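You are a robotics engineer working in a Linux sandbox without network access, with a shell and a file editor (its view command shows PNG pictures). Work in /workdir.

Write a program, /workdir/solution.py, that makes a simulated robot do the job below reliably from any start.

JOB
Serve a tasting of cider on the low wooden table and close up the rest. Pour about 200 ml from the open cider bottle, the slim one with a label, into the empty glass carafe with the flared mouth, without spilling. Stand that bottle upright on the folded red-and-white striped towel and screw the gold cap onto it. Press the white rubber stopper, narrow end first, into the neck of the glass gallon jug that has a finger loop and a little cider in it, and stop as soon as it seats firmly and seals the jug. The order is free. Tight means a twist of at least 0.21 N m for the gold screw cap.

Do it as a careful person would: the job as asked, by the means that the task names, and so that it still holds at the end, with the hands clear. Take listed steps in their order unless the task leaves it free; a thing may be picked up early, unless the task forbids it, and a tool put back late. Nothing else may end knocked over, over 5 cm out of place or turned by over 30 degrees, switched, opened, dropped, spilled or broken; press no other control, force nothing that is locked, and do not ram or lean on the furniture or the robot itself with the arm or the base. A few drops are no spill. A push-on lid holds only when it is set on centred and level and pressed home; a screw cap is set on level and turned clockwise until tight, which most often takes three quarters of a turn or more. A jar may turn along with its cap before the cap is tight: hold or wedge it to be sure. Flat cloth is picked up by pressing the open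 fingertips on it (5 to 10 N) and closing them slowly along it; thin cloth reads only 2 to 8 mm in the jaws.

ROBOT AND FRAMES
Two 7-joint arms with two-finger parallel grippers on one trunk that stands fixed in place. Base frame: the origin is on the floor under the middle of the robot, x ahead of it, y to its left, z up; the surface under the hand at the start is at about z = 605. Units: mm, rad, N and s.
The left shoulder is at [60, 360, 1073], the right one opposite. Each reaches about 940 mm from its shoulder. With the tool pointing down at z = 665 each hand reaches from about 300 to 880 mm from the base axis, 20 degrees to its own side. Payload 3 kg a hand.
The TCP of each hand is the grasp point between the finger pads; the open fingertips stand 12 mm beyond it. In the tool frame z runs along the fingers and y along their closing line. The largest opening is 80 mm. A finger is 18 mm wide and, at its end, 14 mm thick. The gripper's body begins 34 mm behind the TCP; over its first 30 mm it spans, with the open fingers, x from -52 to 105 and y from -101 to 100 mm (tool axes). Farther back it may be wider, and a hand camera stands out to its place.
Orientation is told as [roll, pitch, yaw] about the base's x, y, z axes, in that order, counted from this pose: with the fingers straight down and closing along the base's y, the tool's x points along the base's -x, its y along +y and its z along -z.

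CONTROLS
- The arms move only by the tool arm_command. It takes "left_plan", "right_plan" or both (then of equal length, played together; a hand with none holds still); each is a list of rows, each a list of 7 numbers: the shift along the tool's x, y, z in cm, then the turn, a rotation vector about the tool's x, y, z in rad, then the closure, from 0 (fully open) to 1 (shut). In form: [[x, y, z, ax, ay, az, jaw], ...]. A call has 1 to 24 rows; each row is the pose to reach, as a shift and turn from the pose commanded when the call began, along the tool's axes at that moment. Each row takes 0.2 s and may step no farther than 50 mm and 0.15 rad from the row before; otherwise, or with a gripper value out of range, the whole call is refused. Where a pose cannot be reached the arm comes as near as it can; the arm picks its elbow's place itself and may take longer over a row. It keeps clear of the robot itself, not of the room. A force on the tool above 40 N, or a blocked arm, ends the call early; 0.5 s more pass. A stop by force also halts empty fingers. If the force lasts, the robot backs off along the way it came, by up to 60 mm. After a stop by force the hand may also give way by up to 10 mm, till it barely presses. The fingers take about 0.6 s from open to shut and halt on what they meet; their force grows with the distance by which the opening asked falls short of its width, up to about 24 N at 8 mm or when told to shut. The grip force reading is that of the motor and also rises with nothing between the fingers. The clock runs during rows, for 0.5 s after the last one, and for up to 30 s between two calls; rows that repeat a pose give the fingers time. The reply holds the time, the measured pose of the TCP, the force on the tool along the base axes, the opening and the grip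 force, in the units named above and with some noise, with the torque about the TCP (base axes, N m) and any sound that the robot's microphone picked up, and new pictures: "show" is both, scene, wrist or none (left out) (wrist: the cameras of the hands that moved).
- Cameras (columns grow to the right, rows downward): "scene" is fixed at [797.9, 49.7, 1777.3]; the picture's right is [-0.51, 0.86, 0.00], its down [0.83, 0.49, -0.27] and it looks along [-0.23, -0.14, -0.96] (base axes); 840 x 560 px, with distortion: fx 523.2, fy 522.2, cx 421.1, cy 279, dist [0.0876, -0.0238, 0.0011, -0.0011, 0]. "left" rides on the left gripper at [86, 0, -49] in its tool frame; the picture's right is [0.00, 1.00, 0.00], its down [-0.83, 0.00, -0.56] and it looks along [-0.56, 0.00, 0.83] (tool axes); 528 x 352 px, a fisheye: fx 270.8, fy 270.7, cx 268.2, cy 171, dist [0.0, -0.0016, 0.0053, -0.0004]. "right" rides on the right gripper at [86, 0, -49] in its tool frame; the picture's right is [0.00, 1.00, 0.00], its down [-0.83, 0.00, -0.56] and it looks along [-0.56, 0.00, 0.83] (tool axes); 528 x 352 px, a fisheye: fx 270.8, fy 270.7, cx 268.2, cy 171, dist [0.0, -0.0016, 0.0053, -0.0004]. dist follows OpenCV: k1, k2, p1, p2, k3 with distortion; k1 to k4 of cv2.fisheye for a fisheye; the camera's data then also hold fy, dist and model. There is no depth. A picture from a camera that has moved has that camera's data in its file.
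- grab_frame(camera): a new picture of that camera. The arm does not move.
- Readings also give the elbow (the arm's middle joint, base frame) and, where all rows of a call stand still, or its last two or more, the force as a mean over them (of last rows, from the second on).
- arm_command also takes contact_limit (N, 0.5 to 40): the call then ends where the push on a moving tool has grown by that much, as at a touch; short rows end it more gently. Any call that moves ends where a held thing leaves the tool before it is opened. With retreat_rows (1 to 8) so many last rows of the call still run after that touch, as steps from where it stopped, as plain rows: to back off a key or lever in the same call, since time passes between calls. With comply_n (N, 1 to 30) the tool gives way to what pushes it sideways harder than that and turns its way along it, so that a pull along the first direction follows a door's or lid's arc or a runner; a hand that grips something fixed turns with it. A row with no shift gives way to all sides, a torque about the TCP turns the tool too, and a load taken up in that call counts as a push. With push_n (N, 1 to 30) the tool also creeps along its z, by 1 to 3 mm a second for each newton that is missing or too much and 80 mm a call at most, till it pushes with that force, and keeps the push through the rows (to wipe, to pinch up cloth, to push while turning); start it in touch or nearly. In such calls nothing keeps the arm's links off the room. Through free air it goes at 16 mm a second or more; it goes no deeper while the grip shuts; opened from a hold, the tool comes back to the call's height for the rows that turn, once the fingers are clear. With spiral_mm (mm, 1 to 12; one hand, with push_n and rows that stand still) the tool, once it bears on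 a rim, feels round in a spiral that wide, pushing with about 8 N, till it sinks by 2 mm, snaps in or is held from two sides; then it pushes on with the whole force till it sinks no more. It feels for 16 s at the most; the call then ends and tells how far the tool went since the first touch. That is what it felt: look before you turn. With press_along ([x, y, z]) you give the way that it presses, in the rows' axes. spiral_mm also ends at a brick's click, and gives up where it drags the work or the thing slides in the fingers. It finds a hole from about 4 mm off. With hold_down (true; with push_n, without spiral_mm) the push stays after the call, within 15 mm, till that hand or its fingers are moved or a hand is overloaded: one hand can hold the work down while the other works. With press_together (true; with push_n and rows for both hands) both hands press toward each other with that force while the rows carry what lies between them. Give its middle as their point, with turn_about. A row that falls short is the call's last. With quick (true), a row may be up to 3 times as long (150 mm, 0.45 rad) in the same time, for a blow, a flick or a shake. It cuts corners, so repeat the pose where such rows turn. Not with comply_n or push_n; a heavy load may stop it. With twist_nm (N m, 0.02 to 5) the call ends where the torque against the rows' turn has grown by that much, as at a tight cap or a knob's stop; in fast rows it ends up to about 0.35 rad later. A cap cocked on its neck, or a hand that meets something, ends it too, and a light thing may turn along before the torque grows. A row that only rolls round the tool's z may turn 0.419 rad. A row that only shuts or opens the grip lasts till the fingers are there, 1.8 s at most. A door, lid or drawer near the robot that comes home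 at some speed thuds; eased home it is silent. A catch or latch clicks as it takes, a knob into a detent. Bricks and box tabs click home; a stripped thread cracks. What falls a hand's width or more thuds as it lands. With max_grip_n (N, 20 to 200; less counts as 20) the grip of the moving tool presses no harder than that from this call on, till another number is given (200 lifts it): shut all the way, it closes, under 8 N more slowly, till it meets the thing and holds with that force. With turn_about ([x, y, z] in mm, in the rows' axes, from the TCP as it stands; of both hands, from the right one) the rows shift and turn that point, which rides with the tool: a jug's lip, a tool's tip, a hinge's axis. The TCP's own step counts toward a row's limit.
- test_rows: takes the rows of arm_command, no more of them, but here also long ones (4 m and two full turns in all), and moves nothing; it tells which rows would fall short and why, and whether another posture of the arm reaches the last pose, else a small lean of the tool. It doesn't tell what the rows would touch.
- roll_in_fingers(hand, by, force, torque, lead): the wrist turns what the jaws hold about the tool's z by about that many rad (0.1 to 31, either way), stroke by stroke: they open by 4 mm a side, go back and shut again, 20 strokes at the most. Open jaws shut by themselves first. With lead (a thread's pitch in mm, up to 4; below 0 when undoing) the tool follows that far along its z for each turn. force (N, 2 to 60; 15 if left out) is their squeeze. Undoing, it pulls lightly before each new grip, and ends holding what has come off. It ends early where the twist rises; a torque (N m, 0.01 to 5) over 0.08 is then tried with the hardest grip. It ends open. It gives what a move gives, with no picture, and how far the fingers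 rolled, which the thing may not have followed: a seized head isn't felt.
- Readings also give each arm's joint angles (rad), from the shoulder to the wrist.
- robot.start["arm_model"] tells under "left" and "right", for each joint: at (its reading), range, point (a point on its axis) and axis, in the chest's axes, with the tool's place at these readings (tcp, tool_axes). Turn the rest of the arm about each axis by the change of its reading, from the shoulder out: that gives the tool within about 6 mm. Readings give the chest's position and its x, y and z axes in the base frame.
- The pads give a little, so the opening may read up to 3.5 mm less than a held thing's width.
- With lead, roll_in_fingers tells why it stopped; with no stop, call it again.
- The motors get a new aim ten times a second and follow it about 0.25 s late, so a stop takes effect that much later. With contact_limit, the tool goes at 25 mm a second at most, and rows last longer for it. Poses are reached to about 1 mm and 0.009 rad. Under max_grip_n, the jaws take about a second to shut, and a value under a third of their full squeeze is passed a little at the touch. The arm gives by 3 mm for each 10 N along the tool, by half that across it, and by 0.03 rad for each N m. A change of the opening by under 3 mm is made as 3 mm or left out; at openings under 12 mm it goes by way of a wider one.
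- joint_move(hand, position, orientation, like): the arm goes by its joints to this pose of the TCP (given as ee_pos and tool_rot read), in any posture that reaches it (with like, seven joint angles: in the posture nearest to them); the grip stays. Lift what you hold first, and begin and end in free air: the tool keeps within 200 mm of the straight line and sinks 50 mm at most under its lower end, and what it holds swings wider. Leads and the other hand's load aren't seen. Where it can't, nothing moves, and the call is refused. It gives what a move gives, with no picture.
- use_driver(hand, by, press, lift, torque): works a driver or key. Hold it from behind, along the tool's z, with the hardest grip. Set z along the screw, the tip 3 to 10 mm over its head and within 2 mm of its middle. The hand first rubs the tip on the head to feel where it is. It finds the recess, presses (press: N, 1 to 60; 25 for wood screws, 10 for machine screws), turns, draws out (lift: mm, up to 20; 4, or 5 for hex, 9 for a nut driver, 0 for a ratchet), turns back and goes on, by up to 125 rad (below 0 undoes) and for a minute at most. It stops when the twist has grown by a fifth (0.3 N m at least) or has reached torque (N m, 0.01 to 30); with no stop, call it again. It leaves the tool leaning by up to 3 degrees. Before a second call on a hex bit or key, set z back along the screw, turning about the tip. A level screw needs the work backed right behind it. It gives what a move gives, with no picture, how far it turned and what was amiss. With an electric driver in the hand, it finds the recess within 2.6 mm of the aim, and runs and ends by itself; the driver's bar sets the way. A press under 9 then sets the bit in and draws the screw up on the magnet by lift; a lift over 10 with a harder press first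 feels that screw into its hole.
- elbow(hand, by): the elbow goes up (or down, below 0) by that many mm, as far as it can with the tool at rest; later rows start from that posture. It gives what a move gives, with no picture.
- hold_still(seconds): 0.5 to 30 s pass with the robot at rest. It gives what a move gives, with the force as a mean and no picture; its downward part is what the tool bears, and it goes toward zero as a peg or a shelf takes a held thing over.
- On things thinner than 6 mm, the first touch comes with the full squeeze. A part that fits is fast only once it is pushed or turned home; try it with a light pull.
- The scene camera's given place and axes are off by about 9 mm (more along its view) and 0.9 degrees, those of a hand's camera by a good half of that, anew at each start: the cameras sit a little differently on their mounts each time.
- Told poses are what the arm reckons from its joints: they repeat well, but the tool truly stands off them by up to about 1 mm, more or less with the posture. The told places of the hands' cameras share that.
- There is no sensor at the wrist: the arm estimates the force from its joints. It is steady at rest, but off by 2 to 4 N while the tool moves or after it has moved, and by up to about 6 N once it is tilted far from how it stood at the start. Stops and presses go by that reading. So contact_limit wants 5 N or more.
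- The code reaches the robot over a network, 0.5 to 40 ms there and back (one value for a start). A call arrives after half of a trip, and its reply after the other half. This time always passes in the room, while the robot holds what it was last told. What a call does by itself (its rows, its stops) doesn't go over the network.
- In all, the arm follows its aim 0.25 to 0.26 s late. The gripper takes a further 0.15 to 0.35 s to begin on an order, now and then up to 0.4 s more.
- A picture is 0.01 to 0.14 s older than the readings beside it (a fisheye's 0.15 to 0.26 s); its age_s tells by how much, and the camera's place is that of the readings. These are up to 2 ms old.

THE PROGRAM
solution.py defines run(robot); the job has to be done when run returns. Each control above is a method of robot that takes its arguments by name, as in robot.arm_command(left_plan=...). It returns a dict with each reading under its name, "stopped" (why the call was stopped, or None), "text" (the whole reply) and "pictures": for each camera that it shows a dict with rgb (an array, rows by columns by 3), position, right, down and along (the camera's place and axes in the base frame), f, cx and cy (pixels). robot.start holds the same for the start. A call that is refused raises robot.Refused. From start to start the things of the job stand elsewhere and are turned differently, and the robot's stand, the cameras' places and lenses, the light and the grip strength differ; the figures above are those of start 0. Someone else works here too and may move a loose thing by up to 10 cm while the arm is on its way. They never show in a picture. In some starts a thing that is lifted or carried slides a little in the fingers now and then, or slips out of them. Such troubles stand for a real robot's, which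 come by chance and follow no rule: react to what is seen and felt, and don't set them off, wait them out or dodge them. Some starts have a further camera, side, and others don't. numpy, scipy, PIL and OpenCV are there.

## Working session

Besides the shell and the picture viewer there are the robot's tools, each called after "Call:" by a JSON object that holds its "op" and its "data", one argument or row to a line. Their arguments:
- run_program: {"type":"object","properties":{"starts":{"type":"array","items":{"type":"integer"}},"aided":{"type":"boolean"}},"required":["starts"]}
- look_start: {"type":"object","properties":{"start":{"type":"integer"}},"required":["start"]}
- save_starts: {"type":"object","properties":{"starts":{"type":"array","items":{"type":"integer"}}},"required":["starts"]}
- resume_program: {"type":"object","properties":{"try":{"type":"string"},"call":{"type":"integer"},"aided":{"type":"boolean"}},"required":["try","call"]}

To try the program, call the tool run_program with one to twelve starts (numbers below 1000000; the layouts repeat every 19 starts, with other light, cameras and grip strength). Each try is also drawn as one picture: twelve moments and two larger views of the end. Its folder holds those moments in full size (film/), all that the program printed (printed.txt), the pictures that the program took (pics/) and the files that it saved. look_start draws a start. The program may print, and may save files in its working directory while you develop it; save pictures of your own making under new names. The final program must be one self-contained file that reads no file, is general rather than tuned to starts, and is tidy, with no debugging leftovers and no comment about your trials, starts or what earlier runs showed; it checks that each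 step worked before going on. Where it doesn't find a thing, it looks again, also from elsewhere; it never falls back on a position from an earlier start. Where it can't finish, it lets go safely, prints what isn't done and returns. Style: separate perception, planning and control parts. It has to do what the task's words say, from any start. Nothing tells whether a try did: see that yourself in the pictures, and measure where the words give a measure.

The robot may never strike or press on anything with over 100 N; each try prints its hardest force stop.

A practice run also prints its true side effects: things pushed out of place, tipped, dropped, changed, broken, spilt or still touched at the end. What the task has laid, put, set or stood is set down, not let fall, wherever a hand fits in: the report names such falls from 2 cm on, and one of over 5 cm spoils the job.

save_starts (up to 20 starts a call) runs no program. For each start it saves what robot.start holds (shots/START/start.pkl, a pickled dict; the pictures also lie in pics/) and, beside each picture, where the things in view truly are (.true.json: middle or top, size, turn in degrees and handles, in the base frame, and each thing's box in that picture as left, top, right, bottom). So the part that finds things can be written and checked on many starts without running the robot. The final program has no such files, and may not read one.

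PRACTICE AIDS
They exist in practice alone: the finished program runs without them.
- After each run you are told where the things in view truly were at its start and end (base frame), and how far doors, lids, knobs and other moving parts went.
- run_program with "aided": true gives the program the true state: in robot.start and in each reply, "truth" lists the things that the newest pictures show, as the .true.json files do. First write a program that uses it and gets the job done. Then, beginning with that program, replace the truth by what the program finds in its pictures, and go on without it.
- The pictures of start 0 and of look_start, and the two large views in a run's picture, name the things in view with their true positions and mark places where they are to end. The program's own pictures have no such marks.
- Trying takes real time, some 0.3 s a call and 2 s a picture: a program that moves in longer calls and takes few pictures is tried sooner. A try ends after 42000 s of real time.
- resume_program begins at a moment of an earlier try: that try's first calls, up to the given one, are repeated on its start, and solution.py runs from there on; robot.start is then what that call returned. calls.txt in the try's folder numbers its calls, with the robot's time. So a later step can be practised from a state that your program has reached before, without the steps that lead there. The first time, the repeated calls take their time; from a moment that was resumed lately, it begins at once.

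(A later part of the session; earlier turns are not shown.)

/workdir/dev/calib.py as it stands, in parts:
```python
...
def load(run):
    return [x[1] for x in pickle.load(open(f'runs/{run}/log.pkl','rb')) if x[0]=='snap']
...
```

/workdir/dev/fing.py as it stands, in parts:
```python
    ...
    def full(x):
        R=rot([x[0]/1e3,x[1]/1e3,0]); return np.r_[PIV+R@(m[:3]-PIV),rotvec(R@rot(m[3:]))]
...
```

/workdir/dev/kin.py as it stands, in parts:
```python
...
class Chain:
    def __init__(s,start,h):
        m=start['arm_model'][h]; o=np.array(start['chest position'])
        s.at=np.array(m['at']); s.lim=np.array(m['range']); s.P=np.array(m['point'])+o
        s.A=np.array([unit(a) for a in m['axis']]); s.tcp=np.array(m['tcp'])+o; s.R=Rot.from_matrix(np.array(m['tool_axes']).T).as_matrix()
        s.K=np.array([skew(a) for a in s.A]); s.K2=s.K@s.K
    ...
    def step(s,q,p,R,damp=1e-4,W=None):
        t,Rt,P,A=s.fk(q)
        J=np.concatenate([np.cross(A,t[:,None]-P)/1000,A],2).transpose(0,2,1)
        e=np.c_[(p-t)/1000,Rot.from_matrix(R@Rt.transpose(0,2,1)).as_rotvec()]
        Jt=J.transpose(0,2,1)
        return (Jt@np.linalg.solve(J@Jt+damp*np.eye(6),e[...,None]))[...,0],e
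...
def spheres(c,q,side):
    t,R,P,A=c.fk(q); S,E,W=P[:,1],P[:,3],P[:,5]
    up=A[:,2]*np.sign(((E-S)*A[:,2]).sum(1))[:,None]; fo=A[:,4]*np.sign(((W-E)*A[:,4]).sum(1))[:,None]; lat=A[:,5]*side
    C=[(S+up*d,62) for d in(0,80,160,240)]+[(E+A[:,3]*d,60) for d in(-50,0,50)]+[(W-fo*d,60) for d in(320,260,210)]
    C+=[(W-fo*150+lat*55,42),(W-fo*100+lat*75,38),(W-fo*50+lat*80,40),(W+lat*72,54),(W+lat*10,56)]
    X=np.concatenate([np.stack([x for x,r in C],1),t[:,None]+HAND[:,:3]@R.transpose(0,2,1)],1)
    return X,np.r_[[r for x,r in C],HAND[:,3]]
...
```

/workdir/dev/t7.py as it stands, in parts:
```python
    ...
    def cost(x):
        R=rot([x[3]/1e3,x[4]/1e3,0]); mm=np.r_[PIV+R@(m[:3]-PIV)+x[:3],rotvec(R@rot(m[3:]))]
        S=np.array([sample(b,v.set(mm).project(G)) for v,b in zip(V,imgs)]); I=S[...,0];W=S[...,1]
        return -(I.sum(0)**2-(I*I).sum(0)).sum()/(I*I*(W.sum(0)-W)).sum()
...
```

```bash
cd /workdir && mkdir -p src && cat > src/a_head.py <<'E'
"""Pour a tasting of cider, cap the bottle, stand it on the towel and stopper the jug.

Units are mm, rad, N, s and ml. Places are in the base frame unless a name says otherwise.
"""
from dataclasses import dataclass

import cv2
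import numpy as np
from scipy.optimize import minimize
from scipy.spatial.transform import Rotation

HANDS = ("left", "right")
SIDE = {"left": 1.0, "right": -1.0}
TABLE_Z = 605.0
UP = np.array([0.0, 0.0, 1.0])
TOOL_DOWN = np.diag([-1.0, 1.0, -1.0])


class Trouble(Exception):
    """A step could not be done."""


# ----------------------------------------------------------------------------------------------
# Geometry
# ----------------------------------------------------------------------------------------------

def unit(v):
    v = np.asarray(v, float)
    return v / np.linalg.norm(v, axis=-1, keepdims=True)


def turn(vector):
    return Rotation.from_rotvec(vector).as_matrix()


def turn_vector(matrix):
    return Rotation.from_matrix(matrix).as_rotvec()


def squared_up(matrix):
    return Rotation.from_matrix(matrix).as_matrix()


def about_z(angle):
    return turn(np.multiply.outer(angle, UP))


def heading(angle):
    return np.stack([np.cos(angle), np.sin(angle), np.zeros_like(angle)], -1)


def at_height(xy, z):
    xy = np.asarray(xy, float)[..., :2]
    return np.concatenate([xy, np.full(xy.shape[:-1] + (1,), float(z))], -1)


def grid_around(centre, reach, step):
    ticks = np.arange(-reach, reach + step / 2, step)
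    return np.stack(np.meshgrid(ticks, ticks, indexing="ij"), -1).reshape(-1, 2) + centre


def combinations(*axes):
    return [a.ravel() for a in np.meshgrid(*axes, indexing="ij")]


CAMERA_PLACE = np.array([85.8, 0.0, -47.6])
CAMERA_AXES = squared_up(np.array([[0, 1, 0], [-0.8262, 0, -0.5634], [-0.5634, 0, 0.8262]]).T)


def from_above(yaw):
    """Tool axes with the fingers straight down."""
    return about_z(yaw) @ TOOL_DOWN


def from_the_side(yaw):
    """Tool axes with the fingers level, pointing along yaw, and the camera underneath."""
    return about_z(yaw) @ np.array([[0.0, 0.0, 1.0], [0.0, 1.0, 0.0], [-1.0, 0.0, 0.0]])


def looking(eye, target, picture_down):
    """Tool pose that puts the hand camera at eye, looking at target."""
    along = unit(np.subtract(target, eye))
    right = unit(np.cross(picture_down, along))
    axes = np.stack([right, np.cross(along, right), along], -1) @ CAMERA_AXES.T
    return eye - axes @ CAMERA_PLACE, axes


E
cat > src/b_shapes.py <<'E'
# ----------------------------------------------------------------------------------------------
# The things of the job
# ----------------------------------------------------------------------------------------------

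class Shape:
    """A round thing: its (height, radius) profile and the (height, radius) rings that show."""

    def __init__(self, profile, rings=(), spacing=10.0):
        self.heights, self.radii = np.array(profile, float).T
        self.height, self.radius = self.heights[-1], self.radii.max()
        self.rings = rings
        self.levels = np.arange(self.heights[0] + spacing / 2, self.height, spacing)

    def radius_at(self, height):
        return np.interp(height, self.heights, self.radii)


SHAPES = {
    "bottle": Shape([(3, 37), (170, 37), (182, 34.5), (200, 29), (220, 21), (240, 15), (250, 14), (280, 14)]),
    "carafe": Shape([(3, 48), (115, 48), (140, 41), (160, 33), (180, 27), (195, 26.5), (210, 28), (250, 36.5)]),
    "jug": Shape([(3, 78), (175, 78), (200, 69), (230, 45), (255, 25), (270, 20.5), (305, 20.5)]),
    "carboy": Shape([(20, 120), (300, 120), (345, 96), (370, 35), (430, 32)]),
    "stopper": Shape([(0, 15.5), (33.5, 20)]),
    "cap": Shape([(0, 16), (16, 16)]),
}
# Upright cylinders, as (radius, height), that enclose each thing.
ENVELOPES = {
    "bottle": [(37, 200), (29, 235), (17, 285)],
    "carafe": [(49, 160), (38, 250)],
    "jug": [(82, 290), (40, 326)],
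    "carboy": [(128, 375), (45, 445)],
    "stopper": [(20, 34)],
    "cap": [(16, 16)],
    "towel": [(112, 18)],
}


E
cat > src/d_plan.py <<'E'
# ----------------------------------------------------------------------------------------------
# Planning
# ----------------------------------------------------------------------------------------------

# Balls (x, y, z, radius) in the left tool's frame; the right hand is their mirror image.
FINGER_BALLS = [(0, y, z, 11) for y in (-46, 46) for z in (2, -14)]
PALM_BALLS = ([(0, y, z, 31) for y in (-72, -36, 0, 36, 72) for z in (-65, -75)]
              + [(0, y, -48, 14) for y in (-86, -56, 56, 86)]
              + [(0, -58, -28, 11), (0, 58, -28, 11), (86, 0, -54, 24), (55, 0, -80, 14), (-38, 0, -55, 20)])
WRIST_BALLS = [(0, 0, -125, 46), (0, 0, -165, 46), (0, 0, -207, 50), (0, 0, -240, 48),
               (-42, 42, -130, 36), (0, -80, -105, 20)]
TOOL_BALLS = np.array(FINGER_BALLS + PALM_BALLS + WRIST_BALLS, float)
HAND_BALLS = len(FINGER_BALLS) + len(PALM_BALLS)
NO_LOAD = np.zeros((0, 4))

BEAM_FRONT, BEAM_TOP = 190.0, 745.0
POLE = (-60.0, 0.0, 45.0, 1800.0)
EASY_POSTURE = np.array([0.0, 0.3, 0.0, 1.8, 0.0, 1.3, -0.8])
POSTURE_SPREAD = np.array([0.6, 0.5, 0.6, 0.4, 1.2, 0.6, 1.5])
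STRETCHED_ELBOW = 0.5
LEAST_ROOM, AMPLE_ROOM = 8.0, 45.0
LEAST_PLAY, AMPLE_PLAY = 0.1, 0.45


class Arm:
    """Kinematics of one arm; every method takes a batch of postures."""

    def __init__(self, start, hand):
        model, chest = start["arm_model"][hand], np.array(start["chest position"])
        self.side = SIDE[hand]
        self.rest = np.array(model["at"])
        self.low, self.high = np.array(model["range"]).T
        self.low[3] = max(self.low[3], STRETCHED_ELBOW)
        self.points = np.vstack([model["point"], model["tcp"]]) + chest
        self.axes = unit(model["axis"])
        self.tool_axes = squared_up(np.array(model["tool_axes"]).T)
        self.cross = np.cross(np.eye(3), self.axes[:, None])

    def forward(self, q):
        """TCP, tool axes, joint points and joint axes."""
        angle = (np.atleast_2d(q) - self.rest)[..., None, None]
        turns = np.eye(3) + np.sin(angle) * self.cross + (1 - np.cos(angle)) * (self.cross @ self.cross)
        frame = np.broadcast_to(np.eye(3), turns[:, 0].shape)
        place = np.broadcast_to(self.points[0], (len(turns), 3))
        points, axes = [], []
        for joint, link in enumerate(np.diff(self.points, axis=0)):
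            points.append(place)
            axes.append(frame @ self.axes[joint])
            frame = frame @ turns[:, joint]
            place = place + frame @ link
        return place, frame @ self.tool_axes, np.stack(points, 1), np.stack(axes, 1)

    def step_toward(self, q, place, axes, damping=1e-4):
        """The smallest joint change toward a pose, which is how the robot follows rows."""
        tcp, tool, points, joint_axes = self.forward(q)
        columns = np.concatenate([np.cross(joint_axes, tcp[:, None] - points) / 1000, joint_axes], 2)
        miss = np.c_[(place - tcp) / 1000, turn_vector(axes @ tool.transpose(0, 2, 1))]
        gram = columns.transpose(0, 2, 1) @ columns + damping * np.eye(6)
        return (columns @ np.linalg.solve(gram, miss[..., None]))[..., 0], np.abs(miss).max(1)

    def solve(self, q, place, axes):
        """Postures that reach the poses from the guesses q, and which of them succeeded."""
        for damping in [1e-2] * 22 + [1e-4] * 14:
            change, miss = self.step_toward(q, place, axes, damping)
            change *= np.minimum(1, 0.5 / (np.abs(change).max(1, keepdims=True) + 1e-9))
            q = np.clip(q + change, self.low + 1.5 * LEAST_PLAY, self.high - 1.5 * LEAST_PLAY)
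        return q, miss < 1e-3

    def play(self, q):
        """How far the nearest joint is from its limit."""
        return np.minimum(q - self.low, self.high - q).min(-1)

    def balls(self, q, load=NO_LOAD):
        """Centres and radii of balls that enclose the load, hand, wrist and links, in that order."""
        tcp, tool, points, axes = self.forward(q)
        shoulder, elbow, wrist = points[:, 1], points[:, 3], points[:, 5]
        upper, fore, inward = -self.side * axes[:, 2], self.side * axes[:, 4], -self.side * axes[:, 5]
        links = [(wrist + inward * 10, 56), (wrist + inward * 72, 54), (wrist + fore * 50 + inward * 80, 40),
                 (wrist + fore * 100 + inward * 75, 38), (wrist + fore * 150 + inward * 55, 42)]
        links += [(wrist + fore * d, 60) for d in (210, 260, 320)]
        links += [(elbow + axes[:, 3] * d, 60) for d in (-50, 0, 50)]
        links += [(shoulder + upper * d, 62) for d in (240, 160, 80, 0)]
        carried = np.vstack([load, TOOL_BALLS * [1, self.side, 1, 1]])
        centres = np.concatenate([tcp[:, None] + carried[:, :3] @ tool.transpose(0, 2, 1),
                                  np.stack([centre for centre, _ in links], 1)], 1)
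        return centres, np.r_[carried[:, 3], [radius for _, radius in links]]


def gap_to_cylinder(centres, x, y, radius, top):
    out, over = np.hypot(centres[..., 0] - x, centres[..., 1] - y) - radius, centres[..., 2] - top
    return np.hypot(np.maximum(out, 0), np.maximum(over, 0)) + np.minimum(np.maximum(out, over), 0)


@dataclass
class Choices:
    """Candidate motions: for each its option's number, first and last posture, and worst margins."""
    option: np.ndarray
    first: np.ndarray
    last: np.ndarray
    room: np.ndarray
    play: np.ndarray

    def __len__(self):
        return len(self.option)

    def take(self, index):
        return Choices(*(column[index] for column in vars(self).values()))

    def merit(self):
        return np.minimum(self.room, AMPLE_ROOM) + 80 * np.minimum(self.play, AMPLE_PLAY)


class Planner:
    """Finds motions of one arm among the things on the table and the other arm."""

    def __init__(self, arm, posture, places, other_balls, load=NO_LOAD):
        self.arm, self.posture, self.places, self.load = arm, posture, places, load
        self.other_centres, self.other_radii = other_balls
        self.random = np.random.default_rng(0)

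    def room(self, q, touching=()):
        """Least gap to anything. The hand and its load may come up to the things named in touching."""
        centres, radii = self.arm.balls(q, self.load)
        tips, hand = len(self.load) + len(FINGER_BALLS), len(self.load) + HAND_BALLS
        gap = centres[..., 2] - TABLE_Z + 15
        gap[:, :tips] += 35
        gap[:, :hand] += 15
        gap = np.minimum(gap, np.hypot(np.maximum(centres[..., 0] - BEAM_FRONT, 0),
                                       np.maximum(centres[..., 2] - BEAM_TOP, 0)))
        gap = np.minimum(gap, gap_to_cylinder(centres, *POLE))
        for name, xy in self.places.items():
            first = hand if name in touching else 0
            for radius, height in ENVELOPES[name]:
                near = gap_to_cylinder(centres[:, first:], xy[0], xy[1], radius, TABLE_Z + height)
                gap[:, first:] = np.minimum(gap[:, first:], near)
        apart = (centres ** 2).sum(-1)[..., None] - 2 * centres @ self.other_centres.T + (self.other_centres ** 2).sum(1)
        gap = np.minimum(gap, (np.sqrt(np.maximum(apart, 0)) - self.other_radii).min(-1) - 20)
        return (gap - radii).min(1)

    def staying(self, count):
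        """Choices that all begin in the present posture."""
        q = np.tile(self.posture, (count, 1))
        return Choices(np.arange(count), q, q, np.full(count, np.inf), np.full(count, np.inf))

    def entering(self, place, axes, guesses=14, touching=()):
        """Choices of posture for each of the poses."""
        count = len(axes)
        option = np.repeat(np.arange(count), guesses)
        q = EASY_POSTURE + self.random.normal(size=(len(option), 7)) * POSTURE_SPREAD
        q[::guesses] = self.posture
        q, solved = self.arm.solve(np.clip(q, self.arm.low, self.arm.high),
                                   np.broadcast_to(place, (count, 3))[option], axes[option])
        room = self.room(q, touching)
        return Choices(option, q, q, room, self.arm.play(q)).take(solved & (room > LEAST_ROOM))

    def following(self, choices, route, touching=()):
        """The choices that can go on along the route: straight moves to one pose per option."""
        for place, axes in route:
            if not len(choices):
                break
            place = place[choices.option] if np.ndim(place) == 2 else place
            axes = axes[choices.option] if np.ndim(axes) == 3 else axes
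            q, room, play = choices.last, choices.room, choices.play
            tcp, tool = self.arm.forward(q)[:2]
            swing = turn_vector(tool.transpose(0, 2, 1) @ axes)
            steps = 1 + int(max(np.linalg.norm(place - tcp, axis=1).max() / 25, np.linalg.norm(swing, axis=1).max() / 0.13))
            for share in np.arange(1, steps + 1) / steps:
                before, aim = q, (tcp + (place - tcp) * share, tool @ turn(swing * share))
                for _ in range(2):
                    change, miss = self.arm.step_toward(q, *aim)
                    q = q + change
                smooth = (miss < 0.01) & (np.abs(q - before).max(1) < 0.4)
                room = np.minimum(room, self.room(q, touching))
                play = np.where(smooth, np.minimum(play, self.arm.play(q)), -1)
            choices = Choices(choices.option, choices.first, q, room, play)
            choices = choices.take((room > LEAST_ROOM) & (play > LEAST_PLAY))
        return choices

    def joint_path(self, goal):
        """Postures to pass on the way to goal with room to spare, or None."""
        here = self.posture
        need = min(30.0, self.room(here)[0] - 3, self.room(goal)[0] - 3)
        shares = np.linspace(0, 1, 25)[:, None]
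        if self.room(here + (goal - here) * shares).min() > need:
            return [goal]
        spread = self.random.uniform(0.15, 0.7, (150, 1))
        vias = here + (goal - here) * self.random.uniform(0.2, 0.8, (150, 1)) + spread * self.random.normal(size=(150, 7))
        vias = vias[self.arm.play(vias) > 2 * LEAST_PLAY]
        for via in sorted(vias, key=lambda v: np.linalg.norm(v - here) + np.linalg.norm(v - goal)):
            if self.room(np.vstack([here + (via - here) * shares, via + (goal - via) * shares])).min() > need:
                return [via, goal]
        return None

    def ranked(self, choices, cost=None):
        """The choices from best to worst; cost is a price for each option."""
        worth = choices.merit() - 3 * np.linalg.norm(choices.first - self.posture, axis=1)
        if cost is not None:
            worth = worth - cost[choices.option]
        return choices.take(np.argsort(-worth))


E
cat > dev/t12.py <<'E'
import pickle,time
exec(''.join(open(f'src/{n}.py').read() for n in('a_head','b_shapes','d_plan')))
import sys; sys.path.insert(0,'dev'); import kin
st=pickle.load(open('shots/1/start.pkl','rb'))
for h in HANDS:
    a=Arm(st,h); q=np.array([st[h+'_joint angles']])+.3; c=kin.Chain(st,h)
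    print(np.abs(a.forward(q)[0]-c.fk(q)[0]).max())
    X,r=a.balls(q); Y,_=kin.spheres(c,q,-SIDE[h]); print(np.linalg.norm(X[0,-15:,None]-Y[0,None],axis=-1).min(1).round())
E
python3 dev/t12.py
```

```text
5.684341886080802e-14
[0. 0. 0. 0. 0. 0. 0. 0. 0. 0. 0. 0. 0. 0. 0.]
0.0
[0. 0. 0. 0. 0. 0. 0. 0. 0. 0. 0. 0. 0. 0. 0.]
```

```bash
cd /workdir && cat > src/e_moves.py <<'E'
GRASP_HEIGHT = 130.0      # of the fingers above the bottle's foot
GRASP_DEPTH = 5.5         # of the bottle's axis beyond the TCP
APPROACH = 60.0           # straight way of the open hand onto the bottle
LIFT = 60.0
HIGH_LIFT = 350.0
LIP_RADIUS = 12.0
TILT_OVER_MOUTH = np.radians(55)
LAST_TILT = np.radians(98)
YAWS = np.radians(np.arange(-180, 180, 10.0))


@dataclass
class Hold:
    """Where a held thing is in the tool's frame: its foot and the way that its axis points."""
    foot: np.ndarray
    axis: np.ndarray

    def point(self, height):
        return self.foot + np.multiply.outer(height, self.axis)

    def balls(self, shape):
        heights = np.linspace(min(25.0, shape.height / 2), shape.height - 8, 1 + int(shape.height // 30))
        return np.c_[self.point(heights), shape.radius_at(heights) + 3]


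BOTTLE_HOLD = Hold(np.array([GRASP_HEIGHT, 0.0, GRASP_DEPTH]), np.array([-1.0, 0.0, 0.0]))


def bottle_pose(xy, foot_z, yaw, hold=BOTTLE_HOLD):
    """Tool pose that has the held bottle upright with its foot at xy and foot_z."""
    axes = from_the_side(yaw)
    return at_height(xy, foot_z) - axes @ hold.foot, axes


def pouring_pose(carafe, yaw, way, tilt, hold=BOTTLE_HOLD):
    """Tool pose for the bottle rolled by tilt to one side (way), its lip over or on its way to the carafe."""
    yaw, way = np.broadcast_arrays(yaw, way)
    forward = -way[..., None] * from_the_side(yaw)[..., 1]
    axes = from_the_side(yaw) @ about_z(way * tilt)
    lip = hold.point(SHAPES["bottle"].height) - way[..., None] * [0.0, LIP_RADIUS, 0.0]
    share = min(tilt / TILT_OVER_MOUTH, 1.0)
    ahead = np.interp(share, [0, 0.5, 1], [-110, -55, -6])
    over_rim = SHAPES["carafe"].height + 16 + 32 / np.tan(np.clip(tilt, TILT_OVER_MOUTH, np.pi / 2))
    height = np.interp(share, [0, 1], [SHAPES["bottle"].height + LIFT, over_rim])
    return at_height(carafe, TABLE_Z + height) + forward * ahead - (axes @ lip[..., None])[..., 0], axes


def tilting_route(carafe, yaw, way, first, last, hold=BOTTLE_HOLD, step=0.24):
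    tilts = np.linspace(first, last, 2 + int(abs(last - first) / step))[1:]
    return [pouring_pose(carafe, yaw, way, tilt, hold) for tilt in tilts]


def carrying_routes(start, goal):
    """Ways for the upright bottle between two lifted poses: straight, then over everything."""
    high = TABLE_Z + GRASP_HEIGHT + HIGH_LIFT
    return [[goal], [(at_height(start[0], high), start[1]), (at_height(goal[0], high), goal[1]), goal]]


def pick(route, option):
    """One option's poses out of a route that has a pose for each option."""
    return [(place[option] if np.ndim(place) == 2 else place, axes[option] if np.ndim(axes) == 3 else axes)
            for place, axes in route]


E
cat > src/f_control.py <<'E'
# ----------------------------------------------------------------------------------------------
# Control
# ----------------------------------------------------------------------------------------------

FULL_OPENING = 80.0
MOST_ROWS = 24


class Rig:
    """The robot's controls in terms of poses in the base frame."""

    def __init__(self, robot):
        self.robot = robot
        self.readings = robot.start
        self.arms = {hand: Arm(robot.start, hand) for hand in HANDS}
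        self.closure = {hand: 0.0 for hand in HANDS}

    def pose(self, hand):
        attitude = Rotation.from_euler("xyz", self.readings[hand + "_tool_rot"]).as_matrix()
        return np.array(self.readings[hand + "_ee_pos"]), attitude @ TOOL_DOWN

    def posture(self, hand):
        return np.array(self.readings[hand + "_joint angles"])

    def opening(self, hand):
        return self.readings[hand + "_grip_width"]

    def force(self, hand):
        return np.array(self.readings[hand + "_wrist_force"])

    def torque(self, hand):
        return np.array(self.readings[hand + "_ft_torque"])

    def heard(self):
        return str(self.readings.get("heard") or "")

    def rest(self, seconds=0.5):
        self.readings = self.robot.hold_still(seconds=seconds)

    def picture(self, camera):
        return self.robot.grab_frame(camera=camera)["pictures"][camera]

    def rows(self, hand, steps, **options):
        """Play steps (shift in mm, turn in rad; tool axes). Returns why they were cut short, if they were."""
        plan = [[*map(float, np.asarray(step[:3]) / 10), *map(float, step[3:]), self.closure[hand]] for step in steps]
        self.readings = self.robot.arm_command(**{hand + "_plan": plan}, **options)
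        return self.readings["stopped"]

    def grip(self, hand, opening):
        self.closure[hand] = float(1 - opening / FULL_OPENING)
        self.rows(hand, np.zeros((3, 6)))
        return self.opening(hand)

    def glide(self, hand, route, speed=150.0, spin=0.55, **options):
        """Go through the poses in straight lines, easing in and out. Returns why it stopped, if it did."""
        poses = [self.pose(hand), *route]
        legs = [(b[0] - a[0], turn_vector(a[1].T @ b[1])) for a, b in zip(poses, poses[1:])]
        ends = np.cumsum([1e-3 + max(np.linalg.norm(shift) / speed, np.linalg.norm(swing) / spin) for shift, swing in legs])
        count = int(np.ceil(ends[-1] / 0.2)) + (2 if ends[-1] > 0.4 else 0)
        pace = np.minimum(np.minimum(np.arange(1, count + 1), np.arange(count, 0, -1)), 3.0)
        aims = []
        for progress in np.interp(np.cumsum(pace) / pace.sum() * ends[-1], np.r_[0, ends], np.arange(len(poses))):
            leg = min(int(progress), len(legs) - 1)
            aims.append((poses[leg][0] + legs[leg][0] * (progress - leg), poses[leg][1] @ turn(legs[leg][1] * (progress - leg))))
        place, axes = poses[0]
        for batch in np.array_split(np.arange(count), int(np.ceil(count / 20))):
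            steps = [np.r_[axes.T @ (aims[i][0] - place), turn_vector(axes.T @ aims[i][1])] for i in batch]
            if self.rows(hand, steps, **options):
                return self.readings["stopped"]
            place, axes = aims[batch[-1]]
        return None

    def miss(self, hand, place, axes):
        here, tool = self.pose(hand)
        return np.linalg.norm(place - here), np.linalg.norm(turn_vector(tool.T @ axes))

    def go(self, hand, route, within=1.5, **options):
        """Glide along the route and correct the last pose till it is within so many mm."""
        if self.glide(hand, route, **options):
            raise Trouble(f"the {hand} hand met something on its way")
        for _ in range(3):
            shift, swing = self.miss(hand, *route[-1])
            if shift > 25 or swing > 0.15:
                raise Trouble(f"the {hand} hand fell short of a pose")
            if max(shift, swing * 150) < within:
                break
            self.glide(hand, route[-1:])

    def swing(self, hand, postures):
        """Go through the postures by the joints, in hops short enough to keep to the planned way."""
        arm = self.arms[hand]
        for goal in postures:
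            here = self.posture(hand)
            hops = int(np.ceil(np.abs(goal - here).max() / 0.8))
            for share in np.arange(1, hops + 1) / hops:
                q = here + (goal - here) * share
                place, axes = (part[0] for part in arm.forward(q)[:2])
                attitude = Rotation.from_matrix(axes @ TOOL_DOWN).as_euler("xyz")
                try:
                    self.readings = self.robot.joint_move(hand=hand, position=place.tolist(),
                                                          orientation=attitude.tolist(), like=q.tolist())
                except self.robot.Refused as refusal:
                    raise Trouble(f"the {hand} arm could not change its posture") from refusal
                if self.readings["stopped"]:
                    raise Trouble(f"the {hand} arm met something on its way")


E
cat > dev/exp_common.py <<'E'
import pickle,time
np.set_printoptions(precision=2,suppress=True,linewidth=200)
LOG=[]
def snap(rig,c,tag):
    rep=rig.robot.grab_frame(camera=c); LOG.append(('snap',dict(tag=tag,cam=c,pic=dict(rep['pictures'][c]),truth=rep.get('truth'),state={k:v for k,v in rig.readings.items() if k not in('pictures','truth')}))); return rep
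def save(): pickle.dump(LOG,open('log.pkl','wb'))
def extra(rig): return [l[:90] for l in rig.readings['text'].split('\n') if not l.startswith(('left','right','chest','clock'))]
def mk(rig,h,places,load=NO_LOAD):
    o='left' if h=='right' else 'right'; X,r=rig.arms[o].balls(rig.posture(o))
    return Planner(rig.arms[h],rig.posture(h),places,(X[0],r),load)
def enter(rig,h,pl,ch,cost=None):
    ch=pl.ranked(ch,cost)
    for i in range(min(len(ch),12)):
        path=pl.joint_path(ch.first[i])
        if path is not None:
            print('enter',ch.option[i],ch.room[i].round(),ch.play[i].round(2),ch.first[i],len(path)); rig.swing(h,path); print('  off',rig.posture(h)-ch.first[i]); return ch.option[i]
    raise Trouble('no path')
E
cat > dev/exp1.py <<'E'
def run(robot):
    try: go(robot)
    finally: save()
def go(robot):
    rig=Rig(robot); A=np.array
    P=dict(bottle=A([573,240.]),carafe=A([566,-33.]),jug=A([656,-215.]),towel=A([754,259.]),carboy=A([967,-119.]),cap=A([450,30.]),stopper=A([430,-130.]))
    rig.go('right',[(A([400,-480,1150.]),TOOL_DOWN)])
    pl=mk(rig,'left',P); t=time.time()
    g,R=bottle_pose(P['bottle'],TABLE_Z,YAWS); pre=g-R[...,2]*APPROACH; hov=pre+[0,0,200]
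    ch=pl.following(pl.following(pl.entering(hov,R),[(pre,R)]),[(g,R),(g+[0,0,LIFT],R)],('bottle',)); ch=pl.ranked(ch); ch=ch.take(np.arange(min(len(ch),30)))
    rest={k:v for k,v in P.items() if k!='bottle'}; pl2=mk(rig,'left',rest,BOTTLE_HOLD.balls(SHAPES['bottle']))
    i,yaw,way=combinations(np.arange(len(ch)),YAWS[::2],[1.,-1.]); c2=ch.take(i); c2.option=np.arange(len(i))
    c2=pl2.following(c2,[pouring_pose(P['carafe'],yaw,way,0)]); c2=pl2.following(c2,tilting_route(P['carafe'],yaw,way,0,LAST_TILT),('carafe',))
    print(len(ch),len(c2),time.time()-t)
    o=enter(rig,'left',pl,c2); k=ch.option[i[o]]; yaw,way=yaw[o],way[o]; print(np.degrees([YAWS[k],yaw]),way)
    rig.go('left',[(hov[k],R[k])]); snap(rig,'left','hov'); rig.go('left',[(pre[k],R[k])],within=.6); snap(rig,'left','pre'); rig.rest(); print('f',rig.force('left'))
    print(rig.glide('left',[(g[k],R[k])],speed=25,contact_limit=7)); rig.go('left',[(g[k],R[k])],within=.6); snap(rig,'left','at')
    print('w',rig.grip('left',0),rig.force('left'),rig.readings['left_grip_force']); snap(rig,'left','grip')
    rig.go('left',[(g[k]+[0,0,LIFT],R[k])],speed=60); rig.rest(); print('w',rig.opening('left'),rig.force('left'),rig.torque('left')); r=snap(rig,'left','lift'); print([t for t in r['truth'] if 'bottle' in t['name']])
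    rig.go('left',[pouring_pose(P['carafe'],yaw,way,0)],speed=100,spin=.4)
    rig.go('left',tilting_route(P['carafe'],yaw,way,0,TILT_OVER_MOUTH),speed=80,spin=.25)
    az,el,d=combinations(YAWS,[.3,.45,.6],[290.,350]); tg=at_height(P['carafe'],TABLE_Z+60)
    eye=tg+d[:,None]*(heading(az)*np.cos(el)[:,None]+UP*np.sin(el)[:,None]); p,Rw=looking(eye,tg,UP)
    pl=mk(rig,'right',rest); o=enter(rig,'right',pl,pl.entering(p,Rw,6),20*el+d/20); print(np.degrees(az[o]),el[o],d[o]); rig.go('right',[(p[o],Rw[o])]); rig.rest()
    r=snap(rig,'right','empty'); print([t for t in r['truth'] if 'bottle' in t['name']]); snap(rig,'scene','s'); snap(rig,'left','l')
    th=55
    for n in [62,66,68,70,72,73,74,75,76,77,78,78,78,78,78,78,79,80,80,80,80,80]:
        rig.glide('left',[pouring_pose(P['carafe'],yaw,way,np.radians(n))],spin=.1)
        r=snap(rig,'right',f'p{n}'); print(n,rig.readings['clock'],np.degrees(np.arccos(-rig.pose('left')[1][2,0])).round(2),rig.force('left'),extra(rig),[(t['tilt'],{k:v for k,v in t.items() if k not in('name','centre','size','yaw','tilt','foot_top_z')}) for t in r['truth'] if 'bottle' in t['name'] or 'cara' in t['name']])
    rig.go('left',tilting_route(P['carafe'],yaw,way,np.radians(80),0),speed=80,spin=.3); rig.rest(); snap(rig,'right','done'); print('w',rig.opening('left'),rig.force('left'),rig.torque('left'))
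E
cat src/{a_head,b_shapes,d_plan,e_moves,f_control}.py dev/exp_common.py dev/exp1.py > solution.py
```

```text
(no output)
```

Call:
{"op": "run_program", "data": {
  "starts": [16],
  "aided": true
}}

```text
start 16: the program ran to its end; ended at 67 s after 77 calls; force stops 0; side effects: cider is still touched; picture: runs/010_start16/film.png
truly, at the start (base frame, mm): dry cider bottle middle [573.0, 240.0, 745.0], turned 146.0 degrees; carafe middle [566.0, -33.0, 730.0], turned -166.0 degrees; folded tea towel middle [754.0, 259.0, 613.0], turned -105.0 degrees; gallon jug with bung middle [656.0, -215.0, 757.0], turned 163.0 degrees
truly, at the end (base frame, mm): dry cider bottle middle [446.0, -12.0, 805.0], turned 157.0 degrees; carafe middle [566.0, -33.0, 730.0], turned -166.0 degrees; folded tea towel middle [754.0, 259.0, 613.0], turned -105.0 degrees; gallon jug with bung middle [656.0, -215.0, 757.0], turned 163.0 degrees; gold screw cap middle [450.0, 30.0, 613.0], turned -90.0 degrees; rubber bung middle [430.0, -130.0, 622.0], turned -90.0 degrees
30 150 1.3951637744903564
enter 9 12.0 0.49 [-0.53  0.76  0.31  1.74  0.94  1.82 -2.48] 1
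solution.py:528: UserWarning: Gimbal lock detected. Setting third angle to zero since it is not possible to uniquely determine all angles.
  o=enter(rig,'left',pl,c2); k=ch.option[i[o]]; yaw,way=yaw[o],way[o]; print(np.degrees([YAWS[k],yaw]),way)
  off [-0.01  0.01  0.02 -0.   -0.01 -0.    0.01]
[-110. -100.] -1.0
f [ 0.5 -0.6 -1.1]
None
w 72.2 [ 0.1 -0.2  0. ] 23.6
w 72.2 [  0.   -0.4 -10.6] [ 0.1  -0.07 -0.17]
[{'name': 'dry cider bottle', 'centre': [573.0, 240.0, 805.0], 'size': [74.0, 74.0, 280.0], 'yaw': 147.0, 'tilt': 0, 'foot_top_z': [665.0, 945.0]}]
enter 37 79.0 0.5 [-1.33  1.13  0.94  2.53 -2.17  0.2   0.41] 1
  off [-0.01  0.    0.    0.    0.    0.01 -0.01]
-119.99999999999999 0.3 350.0
[{'name': 'dry cider bottle', 'centre': [440.0, -11.0, 823.0], 'size': [74.0, 74.0, 280.0], 'yaw': 148.0, 'tilt': 55, 'foot_top_z': [705.0, 940.0]}]
62 42.5 62.21 [  0.1  -0.2 -10.2] [] [(62, {}), (0, {})]
66 44.2 66.11 [ -0.9   0.2 -10.3] [] [(66, {}), (0, {})]
68 45.1 68.0 [  0.7  -0.9 -10.8] [] [(68, {}), (0, {})]
70 46.1 69.89 [ 0.8 -0.8 -9.7] [] [(70, {}), (0, {})]
72 47.0 71.84 [  0.8   0.  -10.4] [] [(72, {}), (0, {})]
73 47.9 73.1 [ 0.  -0.5 -9.6] [] [(73, {}), (0, {})]
74 48.6 74.07 [ -0.6   0.4 -10.6] [] [(74, {}), (0, {})]
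75 49.4 75.1 [  0.6  -0.3 -10.6] [] [(75, {}), (0, {})]
76 50.1 75.96 [ 0.4 -0.3 -9.9] [] [(76, {}), (0, {})]
77 50.8 76.88 [  0.8  -0.6 -10.3] [] [(77, {}), (0, {})]
78 51.7 78.43 [-1.2 -0.4 -9.8] [] [(78, {}), (0, {})]
78 52.4 77.91 [ -0.2   0.9 -10.9] [] [(78, {}), (0, {})]
78 53.1 77.91 [  0.6  -0.2 -10.6] [] [(78, {}), (0, {})]
78 53.9 77.91 [  0.    0.2 -11. ] [] [(78, {}), (0, {})]
78 54.6 78.03 [  0.9   0.1 -10. ] [] [(78, {}), (0, {})]
78 55.3 77.97 [ 0.6  0.  -9.7] [] [(78, {}), (0, {})]
79 56.0 79.0 [ -0.7  -0.2 -11. ] [] [(79, {}), (0, {})]
80 56.7 80.15 [ -0.1  -0.7 -10.9] [] [(80, {}), (0, {})]
80 57.5 79.63 [  1.5  -0.5 -10.3] [] [(80, {}), (0, {})]
80 58.2 80.09 [  0.6  -0.8 -10. ] [] [(80, {}), (0, {})]
80 58.9 80.2 [  0.2  -0.8 -10.7] [] [(80, {}), (0, {})]
80 59.6 80.2 [  0.2  -0.7 -10.6] [] [(80, {}), (0, {})]
w 72.2 [  0.9  -0.5 -10. ] [ 0.13  0.02 -0.26]
```

```bash
cd /workdir && ls . src dev runs && cat src/a_head.py src/b_shapes.py
```

```text
.:
dev
pics
runs
shots
solution.py
src
start0

dev:
base.py
calib.py
cam.py
det.pkl
det.py
exp1.py
exp_common.py
fing.pkl
fing.py
kin.py
m.png
m2.png
mont.py
plan0.py
runs
scene0.png
scene1.png
scene2.png
scene3.png
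scene4.png
sheet.py
shots
t1.py
t10.py
t11.py
t12.py
t2.py
t3.py
t4.py
t5.py
t6.py
t7.py
t8.py
t9.py

runs:
002_start1
003_start2
003_start4
004_start2
004_start4
005_start0
005_start1
005_start10
005_start11
005_start12
005_start13
005_start3
005_start5
005_start6
005_start7
005_start8
005_start9
006_start14
006_start15
006_start16
006_start17
006_start18
007_start16
008_start16
009_start16
010_start16

src:
a_head.py
b_shapes.py
d_plan.py
e_moves.py
f_control.py
"""Pour a tasting of cider, cap the bottle, stand it on the towel and stopper the jug.

Units are mm, rad, N, s and ml. Places are in the base frame unless a name says otherwise.
"""
from dataclasses import dataclass

import cv2
import numpy as np
from scipy.optimize import minimize
from scipy.spatial.transform import Rotation

HANDS = ("left", "right")
SIDE = {"left": 1.0, "right": -1.0}
TABLE_Z = 605.0
UP = np.array([0.0, 0.0, 1.0])
TOOL_DOWN = np.diag([-1.0, 1.0, -1.0])


class Trouble(Exception):
    """A step could not be done."""


# ----------------------------------------------------------------------------------------------
# Geometry
# ----------------------------------------------------------------------------------------------

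def unit(v):
    v = np.asarray(v, float)
    return v / np.linalg.norm(v, axis=-1, keepdims=True)


def turn(vector):
    return Rotation.from_rotvec(vector).as_matrix()


def turn_vector(matrix):
    return Rotation.from_matrix(matrix).as_rotvec()


def squared_up(matrix):
    return Rotation.from_matrix(matrix).as_matrix()


def about_z(angle):
    return turn(np.multiply.outer(angle, UP))


def heading(angle):
    return np.stack([np.cos(angle), np.sin(angle), np.zeros_like(angle)], -1)


def at_height(xy, z):
    xy = np.asarray(xy, float)[..., :2]
    return np.concatenate([xy, np.full(xy.shape[:-1] + (1,), float(z))], -1)


def grid_around(centre, reach, step):
    ticks = np.arange(-reach, reach + step / 2, step)
    return np.stack(np.meshgrid(ticks, ticks, indexing="ij"), -1).reshape(-1, 2) + centre


def combinations(*axes):
    return [a.ravel() for a in np.meshgrid(*axes, indexing="ij")]


CAMERA_PLACE = np.array([85.8, 0.0, -47.6])
CAMERA_AXES = squared_up(np.array([[0, 1, 0], [-0.8262, 0, -0.5634], [-0.5634, 0, 0.8262]]).T)


def from_above(yaw):
    """Tool axes with the fingers straight down."""
    return about_z(yaw) @ TOOL_DOWN


def from_the_side(yaw):
    """Tool axes with the fingers level, pointing along yaw, and the camera underneath."""
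    return about_z(yaw) @ np.array([[0.0, 0.0, 1.0], [0.0, 1.0, 0.0], [-1.0, 0.0, 0.0]])


def looking(eye, target, picture_down):
    """Tool pose that puts the hand camera at eye, looking at target."""
    along = unit(np.subtract(target, eye))
    right = unit(np.cross(picture_down, along))
    axes = np.stack([right, np.cross(along, right), along], -1) @ CAMERA_AXES.T
    return eye - axes @ CAMERA_PLACE, axes


# ----------------------------------------------------------------------------------------------
# The things of the job
# ----------------------------------------------------------------------------------------------

class Shape:
    """A round thing: its (height, radius) profile and the (height, radius) rings that show."""

    def __init__(self, profile, rings=(), spacing=10.0):
        self.heights, self.radii = np.array(profile, float).T
        self.height, self.radius = self.heights[-1], self.radii.max()
        self.rings = rings
        self.levels = np.arange(self.heights[0] + spacing / 2, self.height, spacing)

    def radius_at(self, height):
        return np.interp(height, self.heights, self.radii)


SHAPES = {
    "bottle": Shape([(3, 37), (170, 37), (182, 34.5), (200, 29), (220, 21), (240, 15), (250, 14), (280, 14)]),
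    "carafe": Shape([(3, 48), (115, 48), (140, 41), (160, 33), (180, 27), (195, 26.5), (210, 28), (250, 36.5)]),
    "jug": Shape([(3, 78), (175, 78), (200, 69), (230, 45), (255, 25), (270, 20.5), (305, 20.5)]),
    "carboy": Shape([(20, 120), (300, 120), (345, 96), (370, 35), (430, 32)]),
    "stopper": Shape([(0, 15.5), (33.5, 20)]),
    "cap": Shape([(0, 16), (16, 16)]),
}
# Upright cylinders, as (radius, height), that enclose each thing.
ENVELOPES = {
    "bottle": [(37, 200), (29, 235), (17, 285)],
    "carafe": [(49, 160), (38, 250)],
    "jug": [(82, 290), (40, 326)],
    "carboy": [(128, 375), (45, 445)],
    "stopper": [(20, 34)],
    "cap": [(16, 16)],
    "towel": [(112, 18)],
}
```

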